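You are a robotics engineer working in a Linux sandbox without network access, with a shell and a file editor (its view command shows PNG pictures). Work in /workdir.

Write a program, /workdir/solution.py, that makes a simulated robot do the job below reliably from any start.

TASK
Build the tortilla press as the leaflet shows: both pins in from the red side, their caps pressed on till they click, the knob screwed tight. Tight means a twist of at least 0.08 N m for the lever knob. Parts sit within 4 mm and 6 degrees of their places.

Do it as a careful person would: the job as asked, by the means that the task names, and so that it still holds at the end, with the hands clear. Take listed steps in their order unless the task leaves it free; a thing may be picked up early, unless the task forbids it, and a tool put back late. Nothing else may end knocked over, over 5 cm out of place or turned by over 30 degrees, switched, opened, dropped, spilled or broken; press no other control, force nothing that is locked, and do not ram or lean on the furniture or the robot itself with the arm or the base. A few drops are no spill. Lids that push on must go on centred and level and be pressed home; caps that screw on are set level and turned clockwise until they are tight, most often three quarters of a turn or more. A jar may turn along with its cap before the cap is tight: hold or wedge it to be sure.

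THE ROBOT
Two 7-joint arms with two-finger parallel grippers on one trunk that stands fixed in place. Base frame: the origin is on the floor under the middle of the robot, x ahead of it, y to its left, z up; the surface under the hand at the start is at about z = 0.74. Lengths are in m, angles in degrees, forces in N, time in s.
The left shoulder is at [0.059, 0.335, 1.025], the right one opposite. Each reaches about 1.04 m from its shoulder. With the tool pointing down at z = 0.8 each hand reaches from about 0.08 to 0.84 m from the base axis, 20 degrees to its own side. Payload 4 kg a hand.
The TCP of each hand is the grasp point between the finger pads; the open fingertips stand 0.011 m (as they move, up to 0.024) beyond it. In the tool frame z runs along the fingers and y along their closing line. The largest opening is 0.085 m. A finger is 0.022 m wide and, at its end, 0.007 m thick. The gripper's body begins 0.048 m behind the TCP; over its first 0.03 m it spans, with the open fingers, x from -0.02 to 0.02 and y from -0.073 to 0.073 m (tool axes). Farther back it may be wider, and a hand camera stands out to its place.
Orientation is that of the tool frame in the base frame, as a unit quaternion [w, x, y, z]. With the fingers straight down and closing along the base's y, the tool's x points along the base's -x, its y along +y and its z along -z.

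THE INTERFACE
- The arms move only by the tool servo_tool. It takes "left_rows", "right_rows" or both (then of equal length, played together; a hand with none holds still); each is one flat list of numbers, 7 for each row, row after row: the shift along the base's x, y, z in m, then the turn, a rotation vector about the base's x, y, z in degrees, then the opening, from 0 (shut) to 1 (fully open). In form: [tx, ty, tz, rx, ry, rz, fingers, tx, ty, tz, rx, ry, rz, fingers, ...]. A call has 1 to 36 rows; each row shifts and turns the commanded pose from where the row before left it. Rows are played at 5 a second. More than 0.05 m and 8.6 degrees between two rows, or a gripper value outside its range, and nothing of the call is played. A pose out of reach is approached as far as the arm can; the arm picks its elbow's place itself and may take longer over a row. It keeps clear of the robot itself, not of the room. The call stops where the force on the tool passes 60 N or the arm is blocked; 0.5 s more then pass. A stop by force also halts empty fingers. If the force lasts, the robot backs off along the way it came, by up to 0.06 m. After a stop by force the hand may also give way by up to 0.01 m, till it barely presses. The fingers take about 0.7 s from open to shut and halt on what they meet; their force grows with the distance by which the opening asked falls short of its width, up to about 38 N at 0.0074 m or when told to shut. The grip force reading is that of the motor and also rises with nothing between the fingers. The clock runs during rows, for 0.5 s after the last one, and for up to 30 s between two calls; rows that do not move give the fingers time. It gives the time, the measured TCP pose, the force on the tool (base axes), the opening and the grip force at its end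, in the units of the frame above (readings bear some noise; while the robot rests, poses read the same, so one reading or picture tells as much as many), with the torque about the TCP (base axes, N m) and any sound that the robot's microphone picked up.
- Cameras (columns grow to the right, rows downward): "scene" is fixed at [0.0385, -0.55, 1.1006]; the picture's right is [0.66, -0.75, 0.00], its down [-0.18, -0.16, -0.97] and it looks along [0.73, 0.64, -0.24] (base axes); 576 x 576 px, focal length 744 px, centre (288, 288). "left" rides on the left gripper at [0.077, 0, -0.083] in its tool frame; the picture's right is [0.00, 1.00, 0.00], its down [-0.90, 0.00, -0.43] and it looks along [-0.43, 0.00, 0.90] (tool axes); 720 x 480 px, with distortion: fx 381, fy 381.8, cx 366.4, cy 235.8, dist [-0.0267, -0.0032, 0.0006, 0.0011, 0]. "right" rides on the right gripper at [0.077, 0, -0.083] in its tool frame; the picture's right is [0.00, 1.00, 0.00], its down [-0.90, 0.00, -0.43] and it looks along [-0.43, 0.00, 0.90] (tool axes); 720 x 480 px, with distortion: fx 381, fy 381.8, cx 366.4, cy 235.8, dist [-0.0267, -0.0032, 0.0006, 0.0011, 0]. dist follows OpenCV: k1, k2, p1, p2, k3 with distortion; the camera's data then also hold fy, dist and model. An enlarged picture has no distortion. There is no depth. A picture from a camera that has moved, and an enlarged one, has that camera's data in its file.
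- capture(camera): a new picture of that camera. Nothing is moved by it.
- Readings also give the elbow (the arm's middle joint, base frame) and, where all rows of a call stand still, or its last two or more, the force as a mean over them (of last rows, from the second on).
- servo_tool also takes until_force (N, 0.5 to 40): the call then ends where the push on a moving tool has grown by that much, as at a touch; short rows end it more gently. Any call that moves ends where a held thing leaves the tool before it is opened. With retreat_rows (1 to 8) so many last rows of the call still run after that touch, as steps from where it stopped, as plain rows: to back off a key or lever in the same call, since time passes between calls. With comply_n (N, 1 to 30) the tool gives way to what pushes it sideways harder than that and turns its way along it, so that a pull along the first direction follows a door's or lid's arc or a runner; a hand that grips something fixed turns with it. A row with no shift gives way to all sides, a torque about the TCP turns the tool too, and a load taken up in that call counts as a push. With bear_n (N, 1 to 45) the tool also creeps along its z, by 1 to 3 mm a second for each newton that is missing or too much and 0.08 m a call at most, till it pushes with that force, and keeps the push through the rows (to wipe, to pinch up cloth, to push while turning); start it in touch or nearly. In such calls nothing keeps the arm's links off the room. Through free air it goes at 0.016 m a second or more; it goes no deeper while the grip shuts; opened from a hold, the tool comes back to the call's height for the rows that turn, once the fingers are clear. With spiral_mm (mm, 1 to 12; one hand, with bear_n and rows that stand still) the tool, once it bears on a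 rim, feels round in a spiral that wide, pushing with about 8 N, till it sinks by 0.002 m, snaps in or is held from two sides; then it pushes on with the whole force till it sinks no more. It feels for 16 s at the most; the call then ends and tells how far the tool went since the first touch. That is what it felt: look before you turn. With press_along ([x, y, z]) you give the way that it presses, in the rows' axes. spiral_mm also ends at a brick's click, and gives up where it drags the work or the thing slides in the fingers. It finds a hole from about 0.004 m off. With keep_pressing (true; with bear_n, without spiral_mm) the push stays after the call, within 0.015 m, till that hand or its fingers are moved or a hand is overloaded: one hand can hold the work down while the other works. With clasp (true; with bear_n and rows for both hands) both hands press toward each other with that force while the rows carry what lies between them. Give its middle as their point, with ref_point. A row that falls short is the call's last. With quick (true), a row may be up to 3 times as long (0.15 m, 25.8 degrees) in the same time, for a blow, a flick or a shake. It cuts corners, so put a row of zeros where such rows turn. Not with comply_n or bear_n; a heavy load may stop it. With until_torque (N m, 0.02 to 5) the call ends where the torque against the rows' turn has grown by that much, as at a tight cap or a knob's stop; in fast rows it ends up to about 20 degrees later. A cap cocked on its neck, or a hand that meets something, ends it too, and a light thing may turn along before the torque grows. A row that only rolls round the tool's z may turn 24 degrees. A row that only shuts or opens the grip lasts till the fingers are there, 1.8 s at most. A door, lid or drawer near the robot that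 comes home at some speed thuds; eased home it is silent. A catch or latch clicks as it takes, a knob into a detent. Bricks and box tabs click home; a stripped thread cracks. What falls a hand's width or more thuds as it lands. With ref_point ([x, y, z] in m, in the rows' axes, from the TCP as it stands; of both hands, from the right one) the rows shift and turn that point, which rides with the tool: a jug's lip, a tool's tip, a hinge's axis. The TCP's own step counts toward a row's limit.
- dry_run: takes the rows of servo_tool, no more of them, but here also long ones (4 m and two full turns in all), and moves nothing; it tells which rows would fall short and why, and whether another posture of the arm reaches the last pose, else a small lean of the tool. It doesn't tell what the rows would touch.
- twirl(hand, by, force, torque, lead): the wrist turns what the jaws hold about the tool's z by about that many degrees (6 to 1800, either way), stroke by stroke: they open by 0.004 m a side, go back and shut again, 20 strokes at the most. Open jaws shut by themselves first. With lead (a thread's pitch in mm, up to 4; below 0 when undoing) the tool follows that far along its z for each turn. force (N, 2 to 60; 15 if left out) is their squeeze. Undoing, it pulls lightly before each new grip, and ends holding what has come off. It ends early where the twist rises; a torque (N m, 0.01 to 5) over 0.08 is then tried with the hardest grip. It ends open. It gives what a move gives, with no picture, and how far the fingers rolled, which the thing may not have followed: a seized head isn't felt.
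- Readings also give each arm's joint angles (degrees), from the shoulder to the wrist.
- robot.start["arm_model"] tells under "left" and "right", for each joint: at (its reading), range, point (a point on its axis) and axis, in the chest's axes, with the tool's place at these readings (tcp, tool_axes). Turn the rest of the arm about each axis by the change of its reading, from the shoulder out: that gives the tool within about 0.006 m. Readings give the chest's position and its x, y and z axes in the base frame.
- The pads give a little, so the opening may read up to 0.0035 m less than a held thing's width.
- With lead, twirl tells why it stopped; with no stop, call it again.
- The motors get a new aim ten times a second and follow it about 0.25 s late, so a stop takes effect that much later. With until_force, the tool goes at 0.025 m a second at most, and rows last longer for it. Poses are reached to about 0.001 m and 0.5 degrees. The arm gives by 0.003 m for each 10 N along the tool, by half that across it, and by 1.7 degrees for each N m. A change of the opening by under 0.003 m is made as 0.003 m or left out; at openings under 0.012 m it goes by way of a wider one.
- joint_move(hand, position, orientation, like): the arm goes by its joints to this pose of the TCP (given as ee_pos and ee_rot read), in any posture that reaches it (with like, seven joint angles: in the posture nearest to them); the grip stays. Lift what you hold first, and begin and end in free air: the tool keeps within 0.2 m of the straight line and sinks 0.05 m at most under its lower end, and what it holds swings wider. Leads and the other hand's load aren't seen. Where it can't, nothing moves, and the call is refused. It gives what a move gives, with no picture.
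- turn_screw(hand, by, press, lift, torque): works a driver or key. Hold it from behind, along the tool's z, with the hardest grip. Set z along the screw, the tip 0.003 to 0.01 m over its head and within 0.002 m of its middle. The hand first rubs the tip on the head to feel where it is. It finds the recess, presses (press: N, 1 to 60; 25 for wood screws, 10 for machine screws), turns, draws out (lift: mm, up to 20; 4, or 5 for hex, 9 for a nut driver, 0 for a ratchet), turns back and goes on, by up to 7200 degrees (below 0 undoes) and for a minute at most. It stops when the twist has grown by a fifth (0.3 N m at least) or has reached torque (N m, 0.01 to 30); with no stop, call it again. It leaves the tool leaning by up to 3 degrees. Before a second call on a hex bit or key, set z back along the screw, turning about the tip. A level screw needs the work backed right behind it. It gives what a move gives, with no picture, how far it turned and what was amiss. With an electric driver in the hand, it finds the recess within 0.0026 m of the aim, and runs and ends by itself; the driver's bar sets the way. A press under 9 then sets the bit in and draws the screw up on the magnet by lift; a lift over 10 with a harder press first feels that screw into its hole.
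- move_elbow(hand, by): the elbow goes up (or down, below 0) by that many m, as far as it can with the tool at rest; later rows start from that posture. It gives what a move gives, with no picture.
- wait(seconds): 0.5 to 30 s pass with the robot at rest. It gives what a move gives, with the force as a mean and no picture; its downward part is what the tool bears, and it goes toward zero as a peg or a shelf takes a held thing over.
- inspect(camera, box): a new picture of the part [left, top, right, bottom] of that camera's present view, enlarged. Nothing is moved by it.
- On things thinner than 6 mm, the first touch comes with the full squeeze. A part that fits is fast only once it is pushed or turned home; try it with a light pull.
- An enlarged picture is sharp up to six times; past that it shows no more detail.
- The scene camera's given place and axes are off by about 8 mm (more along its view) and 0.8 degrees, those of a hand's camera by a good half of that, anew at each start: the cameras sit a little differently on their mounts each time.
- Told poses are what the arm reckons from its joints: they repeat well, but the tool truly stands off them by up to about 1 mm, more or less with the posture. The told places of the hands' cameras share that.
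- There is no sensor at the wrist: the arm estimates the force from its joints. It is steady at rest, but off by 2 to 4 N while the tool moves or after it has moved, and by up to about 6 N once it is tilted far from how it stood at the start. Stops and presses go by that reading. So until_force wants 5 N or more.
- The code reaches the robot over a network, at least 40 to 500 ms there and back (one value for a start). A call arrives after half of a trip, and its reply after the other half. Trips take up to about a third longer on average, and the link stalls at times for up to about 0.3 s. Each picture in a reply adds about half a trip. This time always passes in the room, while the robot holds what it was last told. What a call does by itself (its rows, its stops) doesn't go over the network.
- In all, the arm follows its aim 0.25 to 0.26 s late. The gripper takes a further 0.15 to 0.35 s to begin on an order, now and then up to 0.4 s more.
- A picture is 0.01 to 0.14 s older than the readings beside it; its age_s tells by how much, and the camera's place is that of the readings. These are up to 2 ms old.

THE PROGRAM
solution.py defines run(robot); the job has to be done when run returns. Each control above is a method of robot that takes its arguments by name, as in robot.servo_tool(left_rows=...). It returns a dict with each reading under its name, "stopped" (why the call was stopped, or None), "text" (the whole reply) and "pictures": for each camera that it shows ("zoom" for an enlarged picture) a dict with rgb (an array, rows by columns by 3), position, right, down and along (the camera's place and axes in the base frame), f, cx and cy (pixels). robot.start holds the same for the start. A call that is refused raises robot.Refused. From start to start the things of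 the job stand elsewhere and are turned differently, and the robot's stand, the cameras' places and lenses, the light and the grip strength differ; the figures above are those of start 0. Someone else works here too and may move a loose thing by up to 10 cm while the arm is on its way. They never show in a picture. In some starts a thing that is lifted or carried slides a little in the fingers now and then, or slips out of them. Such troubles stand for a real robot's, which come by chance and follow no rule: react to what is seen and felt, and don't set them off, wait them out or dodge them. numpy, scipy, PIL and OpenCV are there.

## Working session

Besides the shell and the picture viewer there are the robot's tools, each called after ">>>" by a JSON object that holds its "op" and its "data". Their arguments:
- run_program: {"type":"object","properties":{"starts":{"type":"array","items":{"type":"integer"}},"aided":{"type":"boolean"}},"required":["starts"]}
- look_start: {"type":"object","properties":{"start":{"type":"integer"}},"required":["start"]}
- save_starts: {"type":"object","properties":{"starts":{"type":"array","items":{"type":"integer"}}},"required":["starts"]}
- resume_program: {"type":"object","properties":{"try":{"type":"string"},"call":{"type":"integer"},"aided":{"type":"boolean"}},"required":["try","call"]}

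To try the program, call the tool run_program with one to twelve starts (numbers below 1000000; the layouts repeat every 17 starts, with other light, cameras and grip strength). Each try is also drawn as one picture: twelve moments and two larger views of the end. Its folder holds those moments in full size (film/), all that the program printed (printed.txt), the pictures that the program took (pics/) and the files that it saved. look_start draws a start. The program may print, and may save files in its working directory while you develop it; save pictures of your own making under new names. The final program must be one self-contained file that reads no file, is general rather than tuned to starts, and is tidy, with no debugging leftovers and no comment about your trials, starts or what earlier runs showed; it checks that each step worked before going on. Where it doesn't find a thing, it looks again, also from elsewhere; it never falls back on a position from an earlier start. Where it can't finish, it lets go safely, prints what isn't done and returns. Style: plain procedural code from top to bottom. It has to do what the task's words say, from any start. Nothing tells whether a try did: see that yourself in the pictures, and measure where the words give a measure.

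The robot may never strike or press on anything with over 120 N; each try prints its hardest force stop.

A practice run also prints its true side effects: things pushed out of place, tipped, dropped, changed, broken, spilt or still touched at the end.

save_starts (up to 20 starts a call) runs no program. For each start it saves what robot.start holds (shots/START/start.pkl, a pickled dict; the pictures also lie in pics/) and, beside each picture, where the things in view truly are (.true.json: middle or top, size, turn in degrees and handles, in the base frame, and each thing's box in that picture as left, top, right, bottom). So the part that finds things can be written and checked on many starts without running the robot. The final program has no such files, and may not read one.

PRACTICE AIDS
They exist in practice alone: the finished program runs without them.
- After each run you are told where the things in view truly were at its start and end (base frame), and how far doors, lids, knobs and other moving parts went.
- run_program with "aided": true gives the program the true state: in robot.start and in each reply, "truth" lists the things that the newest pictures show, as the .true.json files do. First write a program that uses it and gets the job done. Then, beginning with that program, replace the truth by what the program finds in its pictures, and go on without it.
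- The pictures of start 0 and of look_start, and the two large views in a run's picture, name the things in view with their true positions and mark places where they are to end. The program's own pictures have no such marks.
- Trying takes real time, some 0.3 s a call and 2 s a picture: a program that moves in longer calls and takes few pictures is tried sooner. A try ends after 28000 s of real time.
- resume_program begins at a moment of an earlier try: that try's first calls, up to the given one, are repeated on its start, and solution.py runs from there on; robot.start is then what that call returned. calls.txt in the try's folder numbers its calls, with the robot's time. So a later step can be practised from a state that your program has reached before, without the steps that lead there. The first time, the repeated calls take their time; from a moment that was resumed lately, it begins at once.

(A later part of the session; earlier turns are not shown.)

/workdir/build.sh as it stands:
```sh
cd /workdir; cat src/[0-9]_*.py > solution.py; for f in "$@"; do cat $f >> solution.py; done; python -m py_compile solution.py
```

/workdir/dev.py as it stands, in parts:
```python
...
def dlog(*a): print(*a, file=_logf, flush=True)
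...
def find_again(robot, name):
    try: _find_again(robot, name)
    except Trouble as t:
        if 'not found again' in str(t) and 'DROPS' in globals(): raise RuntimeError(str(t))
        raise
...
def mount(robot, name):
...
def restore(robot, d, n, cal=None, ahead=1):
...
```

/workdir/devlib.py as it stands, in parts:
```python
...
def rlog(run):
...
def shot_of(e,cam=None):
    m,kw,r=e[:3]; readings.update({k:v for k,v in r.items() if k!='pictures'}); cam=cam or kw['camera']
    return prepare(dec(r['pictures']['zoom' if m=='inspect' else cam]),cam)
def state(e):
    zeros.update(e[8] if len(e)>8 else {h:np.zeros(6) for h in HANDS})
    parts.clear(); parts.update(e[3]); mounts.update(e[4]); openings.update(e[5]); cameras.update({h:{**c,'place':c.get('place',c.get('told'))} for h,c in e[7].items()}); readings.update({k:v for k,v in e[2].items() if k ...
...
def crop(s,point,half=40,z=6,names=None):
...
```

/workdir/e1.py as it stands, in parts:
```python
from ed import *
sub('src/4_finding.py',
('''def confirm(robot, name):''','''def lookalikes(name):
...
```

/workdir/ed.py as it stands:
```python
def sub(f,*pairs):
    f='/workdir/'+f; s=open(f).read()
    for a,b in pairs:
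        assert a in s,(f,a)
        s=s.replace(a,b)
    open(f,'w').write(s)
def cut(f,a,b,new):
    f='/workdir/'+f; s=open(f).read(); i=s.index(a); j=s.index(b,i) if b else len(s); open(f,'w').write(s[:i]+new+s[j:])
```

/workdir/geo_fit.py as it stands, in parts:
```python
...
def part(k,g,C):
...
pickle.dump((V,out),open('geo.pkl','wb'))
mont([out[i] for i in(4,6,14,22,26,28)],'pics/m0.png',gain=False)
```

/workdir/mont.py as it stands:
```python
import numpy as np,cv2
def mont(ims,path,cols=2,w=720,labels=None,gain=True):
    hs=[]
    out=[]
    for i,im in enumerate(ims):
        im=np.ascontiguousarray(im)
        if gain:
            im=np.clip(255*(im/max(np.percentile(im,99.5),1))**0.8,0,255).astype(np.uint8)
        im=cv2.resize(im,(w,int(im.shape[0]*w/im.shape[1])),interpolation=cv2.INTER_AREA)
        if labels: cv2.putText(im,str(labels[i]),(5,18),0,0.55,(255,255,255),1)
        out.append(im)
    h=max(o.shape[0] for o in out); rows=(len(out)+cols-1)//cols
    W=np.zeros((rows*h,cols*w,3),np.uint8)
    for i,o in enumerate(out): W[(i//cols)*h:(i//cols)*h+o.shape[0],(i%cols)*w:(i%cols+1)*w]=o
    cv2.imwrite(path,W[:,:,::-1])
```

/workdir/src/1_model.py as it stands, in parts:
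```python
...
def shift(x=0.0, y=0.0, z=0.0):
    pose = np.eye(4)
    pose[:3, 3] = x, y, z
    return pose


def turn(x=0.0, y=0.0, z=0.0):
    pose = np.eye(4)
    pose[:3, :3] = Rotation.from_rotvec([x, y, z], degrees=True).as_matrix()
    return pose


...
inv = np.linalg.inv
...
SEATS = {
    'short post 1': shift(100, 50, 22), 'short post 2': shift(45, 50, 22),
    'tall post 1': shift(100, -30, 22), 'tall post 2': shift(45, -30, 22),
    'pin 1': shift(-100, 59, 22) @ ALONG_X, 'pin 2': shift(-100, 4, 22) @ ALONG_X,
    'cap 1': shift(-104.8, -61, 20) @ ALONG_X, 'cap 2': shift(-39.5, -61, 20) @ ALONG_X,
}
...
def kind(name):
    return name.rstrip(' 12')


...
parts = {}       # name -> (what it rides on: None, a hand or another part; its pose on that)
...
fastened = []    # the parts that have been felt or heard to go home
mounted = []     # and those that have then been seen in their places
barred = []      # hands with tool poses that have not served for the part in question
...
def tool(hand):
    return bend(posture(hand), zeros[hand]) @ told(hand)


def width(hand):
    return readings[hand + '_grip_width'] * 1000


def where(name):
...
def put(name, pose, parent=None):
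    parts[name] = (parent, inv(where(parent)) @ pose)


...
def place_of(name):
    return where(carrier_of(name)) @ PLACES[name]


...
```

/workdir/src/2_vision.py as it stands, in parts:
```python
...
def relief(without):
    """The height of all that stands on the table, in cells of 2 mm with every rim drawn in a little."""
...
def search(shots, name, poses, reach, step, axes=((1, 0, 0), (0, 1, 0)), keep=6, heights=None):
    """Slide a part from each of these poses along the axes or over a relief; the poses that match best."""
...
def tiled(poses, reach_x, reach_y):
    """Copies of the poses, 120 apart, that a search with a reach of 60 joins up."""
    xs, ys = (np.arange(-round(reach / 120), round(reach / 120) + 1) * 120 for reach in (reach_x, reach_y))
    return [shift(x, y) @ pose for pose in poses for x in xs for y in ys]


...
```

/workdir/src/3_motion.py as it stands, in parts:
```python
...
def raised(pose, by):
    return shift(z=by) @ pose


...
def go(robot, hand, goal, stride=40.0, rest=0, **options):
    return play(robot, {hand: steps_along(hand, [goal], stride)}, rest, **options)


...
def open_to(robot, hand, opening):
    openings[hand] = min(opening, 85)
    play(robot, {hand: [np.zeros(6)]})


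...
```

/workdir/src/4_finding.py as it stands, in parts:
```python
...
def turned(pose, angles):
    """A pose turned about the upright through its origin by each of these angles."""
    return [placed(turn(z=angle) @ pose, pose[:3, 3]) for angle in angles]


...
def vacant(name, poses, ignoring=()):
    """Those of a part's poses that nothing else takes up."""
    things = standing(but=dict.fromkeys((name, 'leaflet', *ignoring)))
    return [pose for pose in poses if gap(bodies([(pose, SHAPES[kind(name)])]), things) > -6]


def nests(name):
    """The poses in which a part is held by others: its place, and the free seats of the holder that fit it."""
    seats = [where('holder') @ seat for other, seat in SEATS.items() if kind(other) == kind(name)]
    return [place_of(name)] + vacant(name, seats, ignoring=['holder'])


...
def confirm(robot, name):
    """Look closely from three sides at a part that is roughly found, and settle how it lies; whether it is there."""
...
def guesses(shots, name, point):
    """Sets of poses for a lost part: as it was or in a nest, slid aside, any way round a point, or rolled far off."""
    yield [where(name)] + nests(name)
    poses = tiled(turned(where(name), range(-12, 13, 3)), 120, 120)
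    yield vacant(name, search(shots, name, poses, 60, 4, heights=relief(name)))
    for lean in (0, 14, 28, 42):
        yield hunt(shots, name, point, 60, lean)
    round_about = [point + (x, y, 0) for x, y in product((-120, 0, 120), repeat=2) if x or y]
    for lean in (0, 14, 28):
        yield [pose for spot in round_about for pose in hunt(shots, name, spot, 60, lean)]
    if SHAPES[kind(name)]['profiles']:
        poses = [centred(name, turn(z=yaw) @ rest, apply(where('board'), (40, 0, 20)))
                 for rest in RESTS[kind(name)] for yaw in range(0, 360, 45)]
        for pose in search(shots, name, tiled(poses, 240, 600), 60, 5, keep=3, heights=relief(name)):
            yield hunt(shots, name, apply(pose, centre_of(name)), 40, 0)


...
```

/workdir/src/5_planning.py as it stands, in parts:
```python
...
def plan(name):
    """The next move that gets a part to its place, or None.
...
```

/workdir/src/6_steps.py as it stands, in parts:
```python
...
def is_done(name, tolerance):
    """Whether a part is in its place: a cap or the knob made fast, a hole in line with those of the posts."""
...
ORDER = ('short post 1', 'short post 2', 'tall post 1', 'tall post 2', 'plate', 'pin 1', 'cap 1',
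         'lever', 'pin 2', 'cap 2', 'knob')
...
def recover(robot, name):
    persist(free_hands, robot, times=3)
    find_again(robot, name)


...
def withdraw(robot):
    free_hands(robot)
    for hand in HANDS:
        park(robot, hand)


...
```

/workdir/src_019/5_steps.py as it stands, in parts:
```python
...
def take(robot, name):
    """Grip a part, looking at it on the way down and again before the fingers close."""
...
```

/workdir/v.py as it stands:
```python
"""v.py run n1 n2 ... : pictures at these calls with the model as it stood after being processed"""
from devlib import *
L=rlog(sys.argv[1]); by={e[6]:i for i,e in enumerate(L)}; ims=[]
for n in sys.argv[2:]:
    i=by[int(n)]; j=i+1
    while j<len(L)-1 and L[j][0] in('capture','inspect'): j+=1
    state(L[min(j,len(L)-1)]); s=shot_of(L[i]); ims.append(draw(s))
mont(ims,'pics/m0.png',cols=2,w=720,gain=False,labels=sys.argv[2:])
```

```bash
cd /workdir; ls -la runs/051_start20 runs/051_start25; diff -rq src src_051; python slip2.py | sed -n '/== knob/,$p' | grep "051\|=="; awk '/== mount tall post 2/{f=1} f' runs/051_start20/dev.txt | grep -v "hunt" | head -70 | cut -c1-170
```

```text
runs/051_start20:
total 12696
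drwxr-xr-x   2 agent agent     4096 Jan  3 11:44 .
drwxr-xr-x 203 agent agent     4096 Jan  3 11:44 ..
-rw-r--r--   1 agent agent     7024 Jan  1  1970 calls.txt
-rw-r--r--   1 agent agent    43345 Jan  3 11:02 dev.txt
-rw-r--r--   1 agent agent  1228818 Jan  1  1970 film.png
-rw-r--r--   1 agent agent 11602974 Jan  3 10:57 log.pkl
-rw-r--r--   1 agent agent       91 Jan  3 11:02 printed.txt
-rw-r--r--   1 agent agent    95489 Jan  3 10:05 solution.py

runs/051_start25:
total 32108
drwxr-xr-x   2 agent agent     4096 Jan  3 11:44 .
drwxr-xr-x 203 agent agent     4096 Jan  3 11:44 ..
-rw-r--r--   1 agent agent    15513 Jan  1  1970 calls.txt
-rw-r--r--   1 agent agent    75580 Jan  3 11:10 dev.txt
-rw-r--r--   1 agent agent  1256032 Jan  1  1970 film.png
-rw-r--r--   1 agent agent 31414331 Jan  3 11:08 log.pkl
-rw-r--r--   1 agent agent       91 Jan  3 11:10 printed.txt
-rw-r--r--   1 agent agent    95489 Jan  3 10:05 solution.py
== knob carries 151 natural 3 lost 1 | injected 26 lost 3
    True 051_start19 [684.9, 148.2, 908.6] [668.3, -5.6, 804.4, -28.1, 69.8, 48.7]
    True 051_start21 [605.9, 5.0, 908.3] [597.2, -16.4, 748.6, -1.6, 1.3, -12.0]
    True 051_start22 [652.8, 52.6, 908.3] [630.0, 38.5, 762.3, 109.2, -16.0, -126.1]
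    False 051_start22 [582.8, 44.4, 1000.4] [612.7, -64.4, 760.6, -68.9, 49.0, 70.8]
    True 051_start23 [580.3, -45.9, 890.3] [579.2, -44.9, 746.4, 0.0, 0.0, -6.4]
    True 051_start24 [683.9, 154.0, 908.9] [667.4, 125.0, 794.7, -0.0, 0.0, -12.1]
    True 051_start25 [655.9, 73.2, 908.1] LOST
    True 051_start26 [696.1, 170.0, 909.4] LOST
    True 051_start27 [581.6, -59.2, 855.1] [605.8, -2.5, 785.7, 158.4, -65.9, 22.8]
    True 051_start28 [615.8, 21.6, 909.0] [598.9, -5.6, 749.3, -0.0, 0.0, 5.9]
== mount tall post 2 after call 152
    plan tall post 2 right 32 pick [718.9, -217.4, 842.6] z [ 0.42 -0.   -0.91] to PLACE z [ 0.42  0.   -0.91]
  [153] 306s r [724.8, -37.5, 999.6] F[-0.1, -0.2, -2.6] w43.7
  [154] 309s r [719.2, -217.0, 1000.1] F[-0.5, -0.2, -1.2] w43.7 q[16, 35, 7, 72, 1, 49, -11]
  [155] 311s r [719.4, -217.9, 891.6] F[-0.9, -0.2, -1.1] w43.7
  [156] inspect right
    settle holder 0.97 at [679.0, -187.7, 748.0, 0.0, -0.0, 0.2]
    settle tall post 2 0.97 at [724.0, -217.6, 770.0, -0.1, -0.2, 0.3]
  [157] 312s r [718.9, -218.1, 880.1] F[-2.4, -0.5, -0.7] w43.7
  [158] 315s r [718.4, -219.2, 843.1] F[0.2, 0.1, -1.5] w43.7
    feel left 1.1
  [159] capture right
    settle holder 0.96 at [678.6, -187.7, 747.8, -0.0, 0.0, 0.2]
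    settle tall post 2 0.96 at [723.9, -217.5, 769.9, -0.1, 0.2, 0.7]
  [160] 317s r [718.5, -218.3, 842.8] F[-1.4, -1.5, -1.8] w43.7
  [161] 318s r [718.5, -218.3, 843.0] F[-1.8, -1.3, -1.3] w31.9
  [162] 320s r [718.7, -218.4, 867.1] F[-0.8, -1.0, -2.6] w31.9
  INJECTED DROP
  [163] 323s r [715.1, -200.6, 882.4] F[-0.4, -0.1, -2.4] w0.0
!! Starting afresh, as the tall post 2 slipped out of the right hand.
  [164] 324s l [655.5, 95.9, 897.4] F[-0.1, 5.6, 1.7] w85.1
  [165] 326s r [714.8, -200.5, 912.4] F[-0.8, -1.6, -2.1] w0.0
  [166] 327s l [655.2, 96.4, 1005.8] F[0.7, 4.8, 0.2] w85.1
  [167] 332s l [419.8, 500.1, 1006.5] F[1.6, 1.9, 0.6] w85.1 q[-54, 1, -14, 122, -32, 37, 62]
  [168] 333s l [420.5, 500.4, 999.9] F[2.9, 2.4, 3.0] w85.1
  [169] 335s r [635.5, -199.7, 953.9] F[-0.5, -0.4, -2.2] w85.1
  [170] capture right
  [171] 337s r [635.0, -199.4, 1005.9] F[-1.9, -0.6, -1.1] w85.1
  [172] 343s r [663.0, -356.2, 1005.7] F[0.7, 1.6, -0.8] w85.1 q[-57, 66, -72, 71, 1, 62, 83]
  [173] 345s r [662.0, -356.3, 886.9] F[0.6, -0.6, -0.2] w85.1
  [174] capture right
  [175] 347s r [662.1, -356.0, 1006.7] F[-0.6, -0.6, -1.9] w85.1
  [176] 351s r [419.7, -500.6, 1006.7] F[0.5, 0.5, -1.7] w85.1 q[-53, 1, -13, 122, -32, 38, 62]
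  [177] 353s r [420.3, -499.7, 999.6] F[-1.7, -1.7, -0.8] w85.1
  [178] 354s l [420.2, 500.6, 1005.6] F[1.7, 2.3, 1.1] w85.1
  [179] 358s l [605.4, -63.4, 1005.7] F[0.3, 3.9, 2.1] w85.1 q[2, 36, -35, 111, 20, -24, 8]
  [180] 360s l [606.1, -61.6, 868.0] F[1.0, 5.3, 2.6] w85.1
  [181] capture left
    settle base 0.97 at [708.0, 62.3, 774.0, -0.0, 0.0, 0.3]
    settle holder 0.85 at [679.8, -187.8, 747.8, -0.0, 0.1, 0.1]
    settle holder 0.85 at [679.8, -187.8, 747.8, 0.0, 0.0, 0.1]
    settle tall post 2 0.34 at [779.9, -221.7, 769.2, -3.1, -0.4, -0.3]
    settle tall post 2 0.44 at [844.8, -83.6, 758.1, 2.1, -1.0, -4.5]
    settle tall post 2 0.47 at [708.5, -134.7, 779.2, 79.1, -7.3, 6.4]
    settle tall post 2 0.37 at [767.9, -248.1, 804.0, 85.5, -95.0, -45.6]
    settle tall post 2 0.45 at [770.9, -246.5, 799.8, 81.8, -89.7, -48.0]
    settle tall post 2 0.36 at [762.3, -244.2, 814.9, 93.4, -99.6, -35.8]
    settle tall post 2 0.61 at [852.1, -152.2, 764.8, -38.0, -110.7, -111.3]
    settle tall post 2 0.59 at [856.4, -151.8, 759.3, -67.2, 67.8, 66.4]
    settle tall post 2 0.61 at [852.4, -152.1, 764.4, -37.8, -110.7, -111.3]
  [182] 392s l [606.2, -60.7, 1006.2] F[-0.1, 3.1, 1.7] w85.1
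  [183] 397s l [420.0, 500.1, 1006.0] F[1.4, 2.1, 1.2] w85.1 q[-54, 1, -14, 122, -32, 37, 62]
  [184] 398s l [420.3, 500.2, 1000.2] F[0.9, 0.8, 1.4] w85.1
  [185] 402s r [593.4, -196.9, 952.6] F[-1.1, 0.4, -0.5] w85.1 q[24, 22, 6, 107, 17, 24, -32]
  [186] capture right
  [187] 404s r [592.9, -196.7, 1005.8] F[-0.3, 1.0, -1.8] w85.1
  [188] 411s r [621.0, -354.1, 1006.3] F[-0.8, 0.8, 0.8] w85.1 q[-62, 64, -72, 80, -1, 58, 84]
  [189] 412s r [620.8, -353.6, 885.9] F[-0.4, 0.8, 1.4] w85.1
  [190] capture right
  [191] 415s r [621.9, -353.4, 1006.3] F[-1.4, -0.3, -2.4] w85.1
  [192] 418s r [420.2, -500.4, 1006.5] F[0.0, 0.6, -1.7] w85.1 q[-53, 1, -13, 122, -32, 37, 62]
  [193] 420s r [419.5, -499.9, 998.7] F[-1.6, -0.6, 0.3] w85.1
  [194] 421s l [420.2, 500.2, 1006.1] F[2.6, 2.6, 0.9] w85.1
  [195] 426s l [563.9, -60.3, 1006.1] F[-1.0, 4.4, 1.1] w85.1 q[0, 34, -40, 118, 11, -28, 16]
  [196] 428s l [564.4, -60.2, 868.1] F[-0.2, 3.6, 2.3] w85.1
  [197] capture left
    settle base 0.97 at [707.8, 62.3, 774.0, -0.0, 0.0, 0.2]
    settle holder 0.8 at [679.1, -187.7, 747.5, -0.0, 0.1, 0.2]
    settle holder 0.81 at [679.1, -187.7, 747.5, -0.0, 0.1, 0.2]
    settle knob 0.88 at [577.8, -53.1, 748.0, 0.0, -0.1, 0.2]
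```

```bash
cd /workdir && cat > t_20.py <<'EOF'
from devlib import *
L=rlog('051_start20'); by={e[6]:i for i,e in enumerate(L)}
ns=[170,174,181]; state(L[by[ns[-1]]]); shots=[shot_of(L[by[n]]) for n in ns]
name='tall post 2'
put(name,where('holder')@SEATS[name])
mont([crop(s,(718,-209,800),70,4,[name,'holder']) for s in shots],'pics/m0.png',3,560)
EOF
python t_20.py
```

```text
(no output)
```

View /workdir/pics/m0.png

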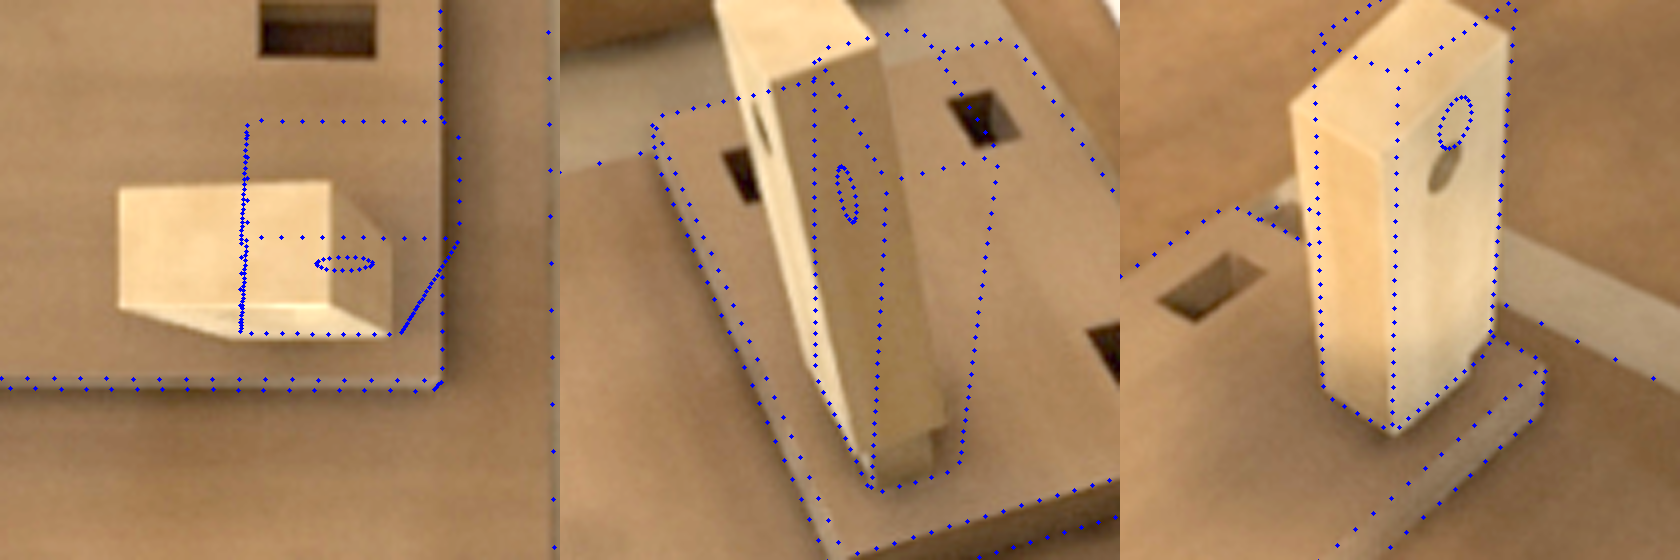

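```bash
cd /workdir && grep -c "confirm.*False" runs/051_start*/dev.txt | tr '\n' ' '; python - <<'EOF'
from ed import *
sub('src/4_finding.py',('''    """Sets of poses for a lost part: as it was or in a nest, slid aside, any way round a point, or rolled far off."""
    yield [where(name)] + nests(name)
    poses = tiled(turned(where(name), range(-12, 13, 3)), 120, 120)
    yield vacant(name, search(shots, name, poses, 60, 4, heights=relief(name)))
''','''    """Sets of poses for a lost part.

    It may be as it was or in a nest, slid aside, wedged in a nest, any way round near a point, or rolled far off.
    """
    yield [where(name)] + nests(name)
    poses = tiled(turned(where(name), range(-12, 13, 3)), 120, 120)
    yield vacant(name, search(shots, name, poses, 60, 4, heights=relief(name)))
    poses = [raised(nest, 5) @ turn(x, y) for nest in nests(name) for x, y in product(range(-20, 21, 4), repeat=2)]
    yield search(shots, name, poses, 9, 3, axes=np.eye(3))
'''))
EOF
echo; timeout 500 python t_56.py 051_start20 'tall post 2' 170 174 181; grep -c INJECTED runs/051_start20/dev.txt; grep -n "REFUSED" runs/051_start20/dev.txt | head -3; sed -n 163,170p runs/051_start20/calls.txt
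```

```text
runs/051_start17/dev.txt:0 runs/051_start18/dev.txt:0 runs/051_start19/dev.txt:0 runs/051_start20/dev.txt:5 runs/051_start21/dev.txt:0 runs/051_start22/dev.txt:0 runs/051_start23/dev.txt:0 runs/051_start24/dev.txt:1 runs/051_start25/dev.txt:1 runs/051_start26/dev.txt:3 runs/051_start27/dev.txt:0 runs/051_start28/dev.txt:0 
0 4 0.31 [723.1, -218.2, 770.3, -1.9, 1.7, -4.2] 4
1 6 0.44 [844.7, -83.7, 758.3, 1.7, -1.2, -3.0] 6
2 6 0.95 [722.0, -214.9, 776.4, -12.8, -7.1, 0.0] 12
right 30 0 496 [ 478. -207. 1260.] 144
right 60 70 584 [ 569. -617. 1079.] 148
left 66 50 408 [ 422.  146. 1032.] 70
right 66 0 235 [ 257. -207. 1032.] 112
right 48 30 370 [ 399. -392. 1163.] 149
right 60 -40 524 [ 386.   72. 1079.] 87
right 32 [713.2, -208.1, 848.3, 175.6, 0.1, 39.0] [ 0.42 -0.   -0.91] 547.1260381359974 [ 581.79282698 -207.49628756 1129.02860487] True
2
163 320.1 s servo_tool
164 321.8 s servo_tool
165 323.4 s servo_tool
166 324.5 s servo_tool
167 325.6 s servo_tool
168 327.4 s servo_tool
169 331.6 s joint_move
170 333.1 s servo_tool
```

```bash
cd /workdir && cat > rs.py <<'EOF'
RESUME = 1
def resumed(robot):
    restore(robot, '051_start20', 165); k = 3
    mounted[:] = ORDER[:k]; fastened[:] = ORDER[:k]
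    find_again(robot, 'tall post 2')
    mount(robot, 'tall post 2')
    for name, off, rot in (('tall post 2', (0, 4, 22), (-7, 0, 0)), ('short post 2', (2.5, 3, 24), (-6, 6, 0)), ('tall post 1', (3, -2, 24), (5, 7, 0)), ('short post 1', (0, -5, 22), (9, 0, 0))):
        mounted.remove(name); fastened[:] = mounted; barred.clear()
        move = plan(name); take(robot, name, move); h = move['hand']
        go(robot, h, raised(tool(h), 24), stride=8)
        go(robot, h, shift(*off) @ place_of(name) @ turn(*rot) @ inv(parts[name][1]), stride=8, rest=2)
        put(name, where(name)); open_to(robot, h, width(h) + 14); go(robot, h, raised(tool(h), 30), stride=8)
        dlog('!! let fall', name)
        recover(robot, name)
        if is_done(name, 1): put(name, where(name), 'base'); mounted.append(name)
        else: mount(robot, name)
    withdraw(robot)
EOF
sh build.sh dev.py rs.py
```

```text
(no output)
```

>>> {"op": "resume_program", "data": {"try": "051_start20", "call": 167}}

```text
start 20: the program ran to its end; ended at 1067 s after 363 calls; force stops 0; side effects: none; picture: runs/052_start20/film.png
truly, at the start (base frame, m): press base middle [0.708, 0.062, 0.761], turned -90.0 degrees; short press post middle [0.779, -0.138, 0.785], turned -90.0 degrees; short press post middle [0.724, -0.138, 0.785], turned -90.0 degrees; tall press post middle [0.779, -0.218, 0.8], turned -90.0 degrees; tall press post middle [0.724, -0.218, 0.8], turned -90.0 degrees; press plate middle [0.723, 0.318, 0.772], turned -90.0 degrees; press lever middle [0.588, 0.273, 0.766], turned -90.0 degrees; hinge pin middle [0.609, -0.129, 0.77], turned -90.0 degrees; hinge pin middle [0.609, -0.184, 0.77], turned -90.0 degrees; pin cap middle [0.648, -0.249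, 0.768], turned -90.0 degrees; pin cap middle [0.583, -0.249, 0.768], turned -90.0 degrees; lever knob middle [0.578, -0.054, 0.766], turned -90.0 degrees; parts holder middle [0.679, -0.188, 0.76], turned -90.0 degrees; press kit board middle [0.678, 0.062, 0.744], turned -90.0 degrees
truly, at the end (base frame, m): press base middle [0.708, 0.062, 0.761], turned -90.0 degrees; short press post middle [0.729, 0.16, 0.789], turned -90.0 degrees; short press post middle [0.687, 0.16, 0.789], turned -90.0 degrees; tall press post middle [0.729, -0.036, 0.804], turned -90.0 degrees; tall press post middle [0.687, -0.036, 0.804], turned -90.0 degrees; press plate middle [0.723, 0.318, 0.772], turned -90.0 degrees; press lever middle [0.588, 0.273, 0.766], turned -90.0 degrees; hinge pin middle [0.609, -0.129, 0.77], turned -90.0 degrees; hinge pin middle [0.609, -0.184, 0.77], turned -90.0 degrees; pin cap middle [0.648, -0.249, 0.768], turned -90.0 degrees; pin cap middle [0.583, -0.249, 0.768], turned -90.0 degrees; lever knob middle [0.578, -0.053, 0.766], turned -90.0 degrees
```

```bash
cd /workdir && grep "^!!\|confirm\|plan\|is_done\|== " runs/052_start20/dev.txt | cut -c1-170
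```

```text
    confirm tall post 2 True at [721.9, -214.9, 776.3, -12.9, -7.2, -0.0] zaxis [-0.12  0.22  0.97]
== mount tall post 2 after call 198
    plan tall post 2 right 32 pick [707.8, -198.7, 846.2] z [ 0.53 -0.2  -0.82] to PLACE z [ 0.42  0.   -0.91]
    is_done tall post 2 True
    plan tall post 2 right 32 pick [682.7, -35.9, 847.1] z [ 0.42  0.01 -0.91] to PLACE z [ 0.42  0.   -0.91]
!! let fall tall post 2
    confirm tall post 2 True at [686.8, -33.9, 783.2, -8.0, 0.6, 0.1] zaxis [0.01 0.14 0.99]
    is_done tall post 2 False
== mount tall post 2 after call 272
    plan tall post 2 right 32 pick [682.6, -23.8, 855.4] z [ 0.41 -0.13 -0.9 ] to PLACE z [ 0.42  0.   -0.91]
    is_done tall post 2 True
    plan short post 2 right 32 pick [679.1, 160.4, 816.3] z [ 0.62  0.   -0.79] to PLACE z [ 0.62  0.   -0.79]
!! let fall short post 2
    confirm short post 2 True at [687.9, 162.5, 785.0, -11.9, 6.0, -0.3] zaxis [0.1  0.21 0.97]
    is_done short post 2 False
== mount short post 2 after call 337
    plan short post 2 left 32 pick [689.4, 171.7, 828.7] z [ 0.16 -0.2  -0.97] to PLACE z [ 0.26  0.   -0.97]
    is_done short post 2 True
    plan tall post 1 right 32 pick [725.2, -36.0, 846.8] z [ 0.42  0.   -0.91] to PLACE z [ 0.42  0.   -0.91]
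!! let fall tall post 1
    confirm tall post 1 True at [731.1, -36.4, 785.4, 6.4, 10.8, 0.8] zaxis [ 0.19 -0.11  0.98]
    is_done tall post 1 False
== mount tall post 1 after call 410
    plan tall post 1 right 32 pick [739.8, -44.4, 857.5] z [ 0.24  0.11 -0.96] to PLACE z [ 0.42  0.   -0.91]
    is_done tall post 1 True
    plan short post 1 right 32 pick [721.7, 160.6, 816.6] z [ 0.62 -0.   -0.79] to PLACE z [ 0.62 -0.   -0.79]
!! let fall short post 1
    confirm short post 1 True at [729.2, 157.8, 784.9, 12.9, 0.1, 0.5] zaxis [ 0.   -0.22  0.97]
    is_done short post 1 False
== mount short post 1 after call 485
    plan short post 1 right 32 pick [721.9, 148.2, 826.3] z [ 0.61  0.18 -0.77] to PLACE z [ 0.62  0.   -0.79]
    is_done short post 1 True
== end 528 cpu 47
```

```bash
cd /workdir && cat > late.py <<'EOF'
DROPS = {}
LATE = {'short post': 0.2, 'tall post': 0.2, 'plate': 0.8, 'lever': 0.8, 'pin': 0.6, 'cap': 0.6, 'knob': 0.9}
_tried = set()
_measure = measure
def measure(robot, name, whole=False):
    _measure(robot, name, whole=whole)
    if name not in _tried and (not whole or robot.dice.random() < 0.6):
        _tried.add(name)
        if robot.dice.random() < LATE[kind(name)]: robot.left_to_go = robot.dice.uniform(0, 5)
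EOF
cp -r src src_053; sh build.sh dev.py late.py
```

```text
(no output)
```

>>> {"op": "run_program", "data": {"starts": [29,30,31,32,33,34]}}

```text
start 29: the program ran to its end; ended at 2272 s after 919 calls; force stops 0; side effects: none; picture: runs/053_start29/film.png
truly, at the start (base frame, m): press base middle [0.71, 0.07, 0.761], turned -90.0 degrees; short press post middle [0.78, -0.13, 0.785], turned -90.0 degrees; short press post middle [0.725, -0.13, 0.785], turned -90.0 degrees; tall press post middle [0.78, -0.21, 0.8], turned -90.0 degrees; tall press post middle [0.725, -0.21, 0.8], turned -90.0 degrees; press plate middle [0.725, 0.326, 0.772], turned -90.0 degrees; press lever middle [0.59, 0.282, 0.766], turned -90.0 degrees; hinge pin middle [0.61, -0.121, 0.77], turned -90.0 degrees; hinge pin middle [0.61, -0.176, 0.77], turned -90.0 degrees; pin cap middle [0.649, -0.241, 0.768], turned -90.0 degrees; pin cap middle [0.584, -0.241, 0.768], turned -90.0 degrees; lever knob middle [0.58, -0.045, 0.766], turned -90.0 degrees; parts holder middle [0.68, -0.18, 0.76], turned -90.0 degrees; press kit board middle [0.68, 0.07, 0.744], turned -90.0 degrees
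truly, at the end (base frame, m): press base middle [0.71, 0.07, 0.761], turned -90.0 degrees; short press post middle [0.731, 0.168, 0.789], turned -90.0 degrees; short press post middle [0.689, 0.168, 0.789], turned -90.0 degrees; tall press post middle [0.731, -0.028, 0.804], turned -90.0 degrees; tall press post middle [0.69, -0.028, 0.804], turned -90.0 degrees; press plate middle [0.711, 0.091, 0.798], turned -90.0 degrees; press lever middle [0.711, 0.086, 0.84], turned -90.0 degrees; hinge pin middle [0.71, 0.168, 0.807], turned -91.0 degrees; hinge pin middle [0.71, -0.028, 0.833], turned 90.0 degrees; pin cap middle [0.75, -0.028, 0.833], turned -90.0 degrees; pin cap middle [0.75, 0.168, 0.807], turned -91.0 degrees; lever knob middle [0.711, 0.201, 0.864], turned -84.0 degrees

start 30: the program ran to its end; ended at 1729 s after 827 calls; force stops 0; side effects: none; picture: runs/053_start30/film.png
truly, at the start (base frame, m): press base middle [0.71, 0.07, 0.761], turned -90.0 degrees; short press post middle [0.78, -0.13, 0.785], turned -90.0 degrees; short press post middle [0.725, -0.13, 0.785], turned -90.0 degrees; tall press post middle [0.78, -0.21, 0.8], turned -90.0 degrees; tall press post middle [0.725, -0.21, 0.8], turned -90.0 degrees; press plate middle [0.725, 0.326, 0.772], turned -90.0 degrees; press lever middle [0.59, 0.282, 0.766], turned -90.0 degrees; hinge pin middle [0.61, -0.121, 0.77], turned -90.0 degrees; hinge pin middle [0.61, -0.176, 0.77], turned -90.0 degrees; pin cap middle [0.649, -0.241, 0.768], turned -90.0 degrees; pin cap middle [0.584, -0.241, 0.768], turned -90.0 degrees; lever knob middle [0.58, -0.045, 0.766], turned -90.0 degrees
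truly, at the end (base frame, m): press base middle [0.71, 0.07, 0.761], turned -90.0 degrees; short press post middle [0.731, 0.168, 0.789], turned -90.0 degrees; short press post middle [0.689, 0.168, 0.789], turned -90.0 degrees; tall press post middle [0.731, -0.028, 0.804], turned -90.0 degrees; tall press post middle [0.689, -0.028, 0.804], turned -90.0 degrees; press plate middle [0.711, 0.092, 0.798], turned -90.0 degrees; press lever middle [0.71, 0.087, 0.84], turned -90.0 degrees; hinge pin middle [0.709, 0.168, 0.807], turned 90.0 degrees; hinge pin middle [0.71, -0.028, 0.833], turned -90.0 degrees; pin cap middle [0.75, -0.028, 0.833], turned 90.0 degrees; pin cap middle [0.749, 0.168, 0.807], turned -90.0 degrees; lever knob middle [0.711, 0.201, 0.864], turned -92.0 degrees

start 31: the program ran to its end; ended at 2137 s after 894 calls; force stops 0; side effects: none; picture: runs/053_start31/film.png
truly, at the start (base frame, m): press base middle [0.71, 0.07, 0.761], turned -90.0 degrees; short press post middle [0.78, -0.13, 0.785], turned -90.0 degrees; short press post middle [0.725, -0.13, 0.785], turned -90.0 degrees; tall press post middle [0.78, -0.21, 0.8], turned -90.0 degrees; tall press post middle [0.725, -0.21, 0.8], turned -90.0 degrees; press plate middle [0.725, 0.326, 0.772], turned -90.0 degrees; press lever middle [0.59, 0.282, 0.766], turned -90.0 degrees; hinge pin middle [0.61, -0.121, 0.77], turned -90.0 degrees; hinge pin middle [0.61, -0.176, 0.77], turned -90.0 degrees; pin cap middle [0.649, -0.241, 0.768], turned -90.0 degrees; pin cap middle [0.584, -0.241, 0.768], turned -90.0 degrees; lever knob middle [0.58, -0.045, 0.766], turned -90.0 degrees; parts holder middle [0.68, -0.18, 0.76], turned -90.0 degrees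; press kit board middle [0.68, 0.07, 0.744], turned -90.0 degrees
truly, at the end (base frame, m): press base middle [0.71, 0.07, 0.761], turned -90.0 degrees; short press post middle [0.731, 0.168, 0.789], turned -90.0 degrees; short press post middle [0.689, 0.168, 0.789], turned -90.0 degrees; tall press post middle [0.731, -0.028, 0.804], turned -90.0 degrees; tall press post middle [0.689, -0.028, 0.804], turned -90.0 degrees; press plate middle [0.71, 0.091, 0.798], turned -90.0 degrees; press lever middle [0.711, 0.087, 0.84], turned -90.0 degrees; hinge pin middle [0.709, 0.167, 0.807], turned -90.0 degrees; hinge pin middle [0.709, -0.028, 0.833], turned -90.0 degrees; pin cap middle [0.749, -0.029, 0.833], turned -90.0 degrees; pin cap middle [0.749, 0.167, 0.807], turned -90.0 degrees; lever knob middle [0.712, 0.201, 0.864], turned -100.0 degrees

start 32: the program ran to its end; ended at 1876 s after 713 calls; force stops 0; side effects: none; picture: runs/053_start32/film.png
truly, at the start (base frame, m): press base middle [0.71, 0.07, 0.761], turned -90.0 degrees; short press post middle [0.78, -0.13, 0.785], turned -90.0 degrees; short press post middle [0.725, -0.13, 0.785], turned -90.0 degrees; tall press post middle [0.78, -0.21, 0.8], turned -90.0 degrees; tall press post middle [0.725, -0.21, 0.8], turned -90.0 degrees; press plate middle [0.725, 0.326, 0.772], turned -90.0 degrees; press lever middle [0.59, 0.282, 0.766], turned -90.0 degrees; hinge pin middle [0.61, -0.121, 0.77], turned -90.0 degrees; hinge pin middle [0.61, -0.176, 0.77], turned -90.0 degrees; pin cap middle [0.649, -0.241, 0.768], turned -90.0 degrees; pin cap middle [0.584, -0.241, 0.768], turned -90.0 degrees; lever knob middle [0.58, -0.045, 0.766], turned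 -90.0 degrees; parts holder middle [0.68, -0.18, 0.76], turned -90.0 degrees; press kit board middle [0.68, 0.07, 0.744], turned -90.0 degrees
truly, at the end (base frame, m): press base middle [0.71, 0.07, 0.761], turned -90.0 degrees; short press post middle [0.731, 0.168, 0.789], turned -90.0 degrees; short press post middle [0.689, 0.168, 0.789], turned -90.0 degrees; tall press post middle [0.731, -0.028, 0.804], turned -90.0 degrees; tall press post middle [0.689, -0.028, 0.804], turned -90.0 degrees; press plate middle [0.711, 0.092, 0.798], turned -90.0 degrees; press lever middle [0.711, 0.087, 0.84], turned -90.0 degrees; hinge pin middle [0.709, 0.169, 0.807], turned -90.0 degrees; hinge pin middle [0.71, -0.028, 0.833], turned -90.0 degrees; pin cap middle [0.75, -0.028, 0.833], turned -90.0 degrees; pin cap middle [0.749, 0.169, 0.807], turned -90.0 degrees; lever knob middle [0.711, 0.202, 0.864], turned -95.0 degrees

start 33: the program ran to its end; ended at 2955 s after 1164 calls; force stops 0; side effects: none; picture: runs/053_start33/film.png
truly, at the start (base frame, m): press base middle [0.719, 0.059, 0.761], turned -92.0 degrees; short press post middle [0.783, -0.143, 0.785], turned -92.0 degrees; short press post middle [0.728, -0.141, 0.785], turned -92.0 degrees; tall press post middle [0.78, -0.223, 0.8], turned -92.0 degrees; tall press post middle [0.725, -0.221, 0.8], turned -92.0 degrees; press plate middle [0.741, 0.315, 0.772], turned -92.0 degrees; press lever middle [0.605, 0.274, 0.766], turned -92.0 degrees; hinge pin middle [0.613, -0.129, 0.77], turned -92.0 degrees; hinge pin middle [0.612, -0.184, 0.77], turned -92.0 degrees; pin cap middle [0.648, -0.25, 0.768], turned -92.0 degrees; pin cap middle [0.583, -0.248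, 0.768], turned -92.0 degrees; lever knob middle [0.585, -0.052, 0.766], turned -92.0 degrees; parts holder middle [0.681, -0.19, 0.76], turned -92.0 degrees; press kit board middle [0.689, 0.06, 0.744], turned -92.0 degrees
truly, at the end (base frame, m): press base middle [0.719, 0.059, 0.761], turned -92.0 degrees; short press post middle [0.743, 0.157, 0.789], turned -92.0 degrees; short press post middle [0.701, 0.158, 0.789], turned -92.0 degrees; tall press post middle [0.738, -0.04, 0.804], turned -92.0 degrees; tall press post middle [0.696, -0.038, 0.804], turned -92.0 degrees; press plate middle [0.72, 0.081, 0.798], turned -91.0 degrees; press lever middle [0.721, 0.076, 0.84], turned -92.0 degrees; hinge pin middle [0.721, 0.157, 0.807], turned -92.0 degrees; hinge pin middle [0.717, -0.039, 0.833], turned -91.0 degrees; pin cap middle [0.757, -0.039, 0.834], turned -98.0 degrees; pin cap middle [0.761, 0.156, 0.807], turned -92.0 degrees; lever knob middle [0.724, 0.191, 0.864], turned -92.0 degrees

start 34: the program ran to its end; ended at 1857 s after 700 calls; force stops 0; side effects: tp lever on the floor; picture: runs/053_start34/film.png
truly, at the start (base frame, m): press base middle [0.712, 0.07, 0.761], turned -89.0 degrees; short press post middle [0.785, -0.129, 0.785], turned -89.0 degrees; short press post middle [0.73, -0.13, 0.785], turned -89.0 degrees; tall press post middle [0.786, -0.209, 0.8], turned -89.0 degrees; tall press post middle [0.731, -0.21, 0.8], turned -89.0 degrees; press plate middle [0.724, 0.327, 0.772], turned -89.0 degrees; press lever middle [0.59, 0.28, 0.766], turned -89.0 degrees; hinge pin middle [0.615, -0.122, 0.77], turned -89.0 degrees; hinge pin middle [0.616, -0.177, 0.77], turned -89.0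 degrees; pin cap middle [0.656, -0.242, 0.768], turned -89.0 degrees; pin cap middle [0.591, -0.242, 0.768], turned -89.0 degrees; lever knob middle [0.584, -0.047, 0.766], turned -89.0 degrees; parts holder middle [0.686, -0.18, 0.76], turned -89.0 degrees; press kit board middle [0.682, 0.07, 0.744], turned -89.0 degrees
truly, at the end (base frame, m): press base middle [0.712, 0.07, 0.761], turned -89.0 degrees; short press post middle [0.732, 0.168, 0.789], turned -89.0 degrees; short press post middle [0.69, 0.168, 0.789], turned -89.0 degrees; tall press post middle [0.735, -0.028, 0.804], turned -89.0 degrees; tall press post middle [0.693, -0.028, 0.804], turned -90.0 degrees; press plate middle [0.712, 0.091, 0.798], turned -89.0 degrees; press lever middle [0.325, 0.283, 0.015], turned -146.0 degrees; hinge pin middle [0.711, 0.168, 0.807], turned -89.0 degrees; hinge pin middle [0.616, -0.177, 0.77], turned -89.0 degrees; pin cap middle [0.655, -0.242, 0.768], turned -89.0 degrees; pin cap middle [0.751, 0.168, 0.807], turned -89.0 degrees; lever knob middle [0.584, -0.047, 0.766], turned -89.0 degrees; press kit board middle [0.682, 0.07, 0.744], turned -89.0 degrees; parts holder middle [0.686, -0.18, 0.76], turned -89.0 degrees; press leaflet middle [0.948, 0.025, 0.873], turned -89.0 degrees
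                    ^^^^^^^^^^^^^^^^^^^^^^^^^^
RuntimeError: the lever is not found again
```

```bash
cd /workdir; grep -c INJECTED runs/053_start*/dev.txt; grep -h "^!!" runs/053_start*/dev.txt | grep -v "slipped out" | sed 's/ [12]//' | sort | uniq -c; awk '/== mount lever/{f=1} f' runs/053_start34/dev.txt | grep "^!!\|confirm\|plan\|is_done\|== \|INJ\|thud\|feel\|drag" | cut -c1-200 | head -50
```

```text
runs/053_start29/dev.txt:4
runs/053_start30/dev.txt:6
runs/053_start31/dev.txt:4
runs/053_start32/dev.txt:5
runs/053_start33/dev.txt:7
runs/053_start34/dev.txt:3
      2 !! Starting afresh, as the cap cannot be gripped that way.
      1 !! Starting afresh, as the cap does not rest as it was put down.
      3 !! Starting afresh, as the left hand cannot reach its place.
      1 !! Starting afresh, as the lever does not rest as it was put down.
      2 !! Starting afresh, as the pin cannot be gripped that way.
      2 !! Starting afresh, as the pin had to be drawn out of a corner.
      1 !! Starting afresh, as the plate is not where it was.
== mount lever after call 437
    plan lever left 22 pick [591.1, 241.0, 778.1] z [ 0.   -0.42 -0.91] to PLACE z [ 0.   -0.42 -0.91]
    feel left 0.6
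  INJECTED DROP
!! Starting afresh, as the lever slipped out of the left hand.
    confirm lever True at [713.2, 84.9, 845.5, 0.5, -179.5, -0.1] zaxis [-0.01  0.   -1.  ]
    is_done lever False
    plan lever left 22 pick [713.5, 43.9, 849.1] z [-0.01 -0.5  -0.87] to [579.4, 76.0, 878.4, 41.8, 100.8, 100.8] z [ 0.61  0.61 -0.5 ]
    feel left 1.0
    feel left 0.7
!! Starting afresh, as the lever does not rest as it was put down.
  [515] 1091s l [502.9, 85.3, 1127.7] F[2.9, 0.6, 1.9] w85.3 q[48, 9, 9, 89, 20, 60, -46] heard: thud, thud
    confirm lever False at [701.0, -18.0, 992.8, 72.4, -69.8, -68.6] zaxis [-1.   -0.01 -0.04]
    confirm lever False at [458.6, -85.9, 772.0, 174.8, -0.7, 14.8] zaxis [ 0.17 -0.08 -0.98]
    confirm lever False at [723.6, 88.6, 834.9, 3.0, -70.0, -2.7] zaxis [-0.94 -0.02  0.34]
    confirm lever False at [704.6, 83.3, 836.2, -1.0, 108.4, -0.2] zaxis [ 0.95  0.01 -0.32]
    confirm lever False at [890.0, -163.2, 883.6, 75.2, 74.1, 61.4] zaxis [ 0.99 -0.05 -0.14]
    confirm lever False at [686.2, 76.9, 858.4, -1.1, 117.0, -1.7] zaxis [ 0.89 -0.01 -0.45]
== end 696 cpu 3148
```

```bash
cd /workdir && grep -n -B14 -A10 "does not rest as it was put" runs/053_start34/dev.txt | cut -c1-150; grep -n "left hand cannot reach" -B6 runs/053_start*/dev.txt | grep "plan\|reach" | cut -c1-190
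```

```text
759-  [500] 1060s r [420.0, -499.9, 1000.6] F[0.2, -1.0, -0.9] w84.8 q[-52, 1, -13, 123, -32, 36, 63]
760-  [501] 1062s r [420.1, -500.3, 999.6] F[0.2, -1.1, -0.5] w84.8
761-  [502] 1067s l [577.4, 73.3, 866.0] F[0.2, 3.2, 4.7] w21.9 q[89, 86, 86, 85, -30, 54, -71]
762-  [503] capture left
763-    settle lever 0.82 inhand [0.1, -18.1, -0.0, 4.5, -0.0, 0.7]
764-  [504] 1069s l [578.9, 73.9, 871.3] F[-0.9, 2.2, 3.2] w21.9
765-  [505] 1071s l [578.8, 74.2, 853.6] F[-0.5, 3.3, 5.6] w21.9
766-    feel left 0.7
767-  [506] 1072s l [578.8, 74.3, 853.8] F[-0.8, 3.5, 6.1] w25.9
768-  [507] 1075s l [578.8, 74.4, 853.7] F[-0.8, 3.6, 6.1] w25.9
769-  [508] 1076s l [578.8, 74.4, 853.7] F[-0.7, 3.4, 6.2] w38.1
770-  [509] 1078s l [549.9, 45.0, 873.7] F[-0.6, 2.7, 5.7] w38.1
771-  [510] capture left
772-    settle lever 0.34 at [578.2, 76.0, 877.1, 41.6, 100.8, 101.0]
773:!! Starting afresh, as the lever does not rest as it was put down.
774-  [511] 1080s l [549.8, 44.8, 904.2] F[-1.3, 2.7, 3.3] w38.1
775-  [512] 1081s r [420.1, -499.9, 1029.2] F[0.0, -0.9, -0.3] w84.8
776-  [513] 1083s r [420.5, -500.3, 999.1] F[0.8, -0.3, -0.3] w84.8
777-  [514] 1085s l [550.3, 44.8, 1127.6] F[-1.3, 1.9, 2.6] w85.3
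778-  [515] 1091s l [502.9, 85.3, 1127.7] F[2.9, 0.6, 1.9] w85.3 q[48, 9, 9, 89, 20, 60, -46] heard: thud, thud
779-  [516] 1093s l [503.4, 86.2, 953.0] F[1.8, 1.4, 4.1] w85.3
780-  [517] capture left
781-  [518] 1096s l [503.6, 85.9, 1127.0] F[0.8, -0.3, 1.6] w85.3
782-  [519] 1102s l [531.6, 243.3, 1127.3] F[2.3, -4.2, 2.6] w85.3 q[-70, 54, -95, 97, 5, 49, 60]
783-  [520] 1104s l [532.2, 243.5, 885.8] F[1.9, -3.5, 2.8] w85.3
--
1273-    hunt lever 60 28 0 cpu 2998
1274-    hunt lever 60 28 0 cpu 3023
1275-    hunt lever 60 28 6 cpu 3045
1276-    hunt lever 60 28 7 cpu 3066
1277-    hunt lever 60 28 6 cpu 3087
1278-    hunt lever 60 28 5 cpu 3108
1279-    hunt lever 60 28 8 cpu 3128
1280-    hunt lever 60 28 3 cpu 3147
1281-    settle lever 0.62 at [758.6, -44.4, 864.0, 81.4, -24.6, 23.1]
1282-Traceback (most recent call last):
1283-  File "solution.py", line 1858, in mount
1284-    advance(robot, name)
1285-    ~~~~~~~^^^^^^^^^^^^^
1286-  File "solution.py", line 1843, in advance
1287:    raise Moved(f'the {name} does not rest as it was put down')
1288:<run_path>.Moved: the lever does not rest as it was put down
1289-
1290-During handling of the above exception, another exception occurred:
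1291-
1292-Traceback (most recent call last):
1293-  File "solution.py", line 1988, in find_again
1294-    try: _find_again(robot, name)
1295-         ~~~~~~~~~~~^^^^^^^^^^^^^
1296-  File "solution.py", line 1283, in find_again
1297-    raise Trouble(f'the {name} is not found again')
1298-<run_path>.Trouble: the lever is not found again
runs/053_start29/dev.txt-743-  [482] 1043s l [529.2, 159.2, 1126.0] F[0.0, 1.6, 0.0] w34.0 left hand out of reach, approached as far as the arm can: row 1 (row 1: joint 6 at its end (1 is at
runs/053_start29/dev.txt-746-  [485] 1046s l [526.7, 160.4, 1129.4] F[0.9, 0.7, -1.0] w34.0 left hand out of reach, approached as far as the arm can: row 1 (row 1: joint 6 at its end (1 is a
runs/053_start29/dev.txt:747:!! Starting afresh, as the left hand cannot reach its place.
runs/053_start31/dev.txt-639-  [404] 796s l [534.3, 157.3, 1125.0] F[-2.2, -1.8, -1.0] w33.9 left hand out of reach, approached as far as the arm can: row 1 (row 1: joint 6 at its end (1 is 
runs/053_start31/dev.txt-642-  [407] 799s l [528.1, 158.4, 1128.6] F[-1.9, -0.7, 0.1] w33.9 left hand out of reach, approached as far as the arm can: row 1 (row 1: joint 6 at its end (1 is a
runs/053_start31/dev.txt:643:!! Starting afresh, as the left hand cannot reach its place.
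runs/053_start33/dev.txt-694-  [443] 968s l [527.9, 154.6, 1126.0] F[-0.2, -2.6, -0.8] w34.0 left hand out of reach, approached as far as the arm can: row 1 (row 1: joint 5, 6 at its end (1 
runs/053_start33/dev.txt-697-  [446] 972s l [522.3, 156.7, 1131.6] F[1.3, -2.0, 0.2] w34.0 left hand out of reach, approached as far as the arm can: row 1 (row 1: joint 5, 6 at its end (1 is
runs/053_start33/dev.txt:698:!! Starting afresh, as the left hand cannot reach its place.
```

```bash
cd /workdir && sed -n 745,763p runs/053_start34/dev.txt | cut -c1-150; python v.py 053_start34 503 510 2>&1 | tail -2
```

```text
  [489] 1034s l [420.1, 500.1, 998.9] F[0.7, 0.6, 3.0] w34.3
  [490] 1043s l [700.8, 49.3, 999.6] F[1.1, -0.7, 1.7] w34.3 q[26, 58, 54, 39, -74, 98, -89]
  [491] 1045s l [713.6, 44.4, 897.7] F[1.8, -1.0, -0.5] w34.3
  [492] capture left
    settle lever 0.8 at [712.5, 84.4, 845.4, 0.4, -179.5, -0.0]
  [493] 1046s l [713.1, 43.8, 885.3] F[2.0, -1.0, 1.2] w34.3
  [494] 1049s l [712.0, 43.5, 848.3] F[2.7, -0.6, 1.8] w34.3
    feel left 1.0
  [495] capture left
    settle lever 0.92 at [712.2, 84.6, 845.2, 0.6, -179.5, -0.0]
  [496] 1050s l [712.4, 43.8, 847.7] F[2.6, -0.6, 1.3] w34.3
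  [497] 1052s l [712.8, 43.9, 847.7] F[4.3, -1.1, 1.5] w21.9
  [498] 1054s l [712.3, 44.4, 872.2] F[2.3, -1.4, -2.6] w21.9
  [499] 1055s r [598.1, -52.5, 999.3] F[-1.6, -1.8, -0.3] w84.8
  [500] 1060s r [420.0, -499.9, 1000.6] F[0.2, -1.0, -0.9] w84.8 q[-52, 1, -13, 123, -32, 36, 63]
  [501] 1062s r [420.1, -500.3, 999.6] F[0.2, -1.1, -0.5] w84.8
  [502] 1067s l [577.4, 73.3, 866.0] F[0.2, 3.2, 4.7] w21.9 q[89, 86, 86, 85, -30, 54, -71]
  [503] capture left
    settle lever 0.82 inhand [0.1, -18.1, -0.0, 4.5, -0.0, 0.7]
```

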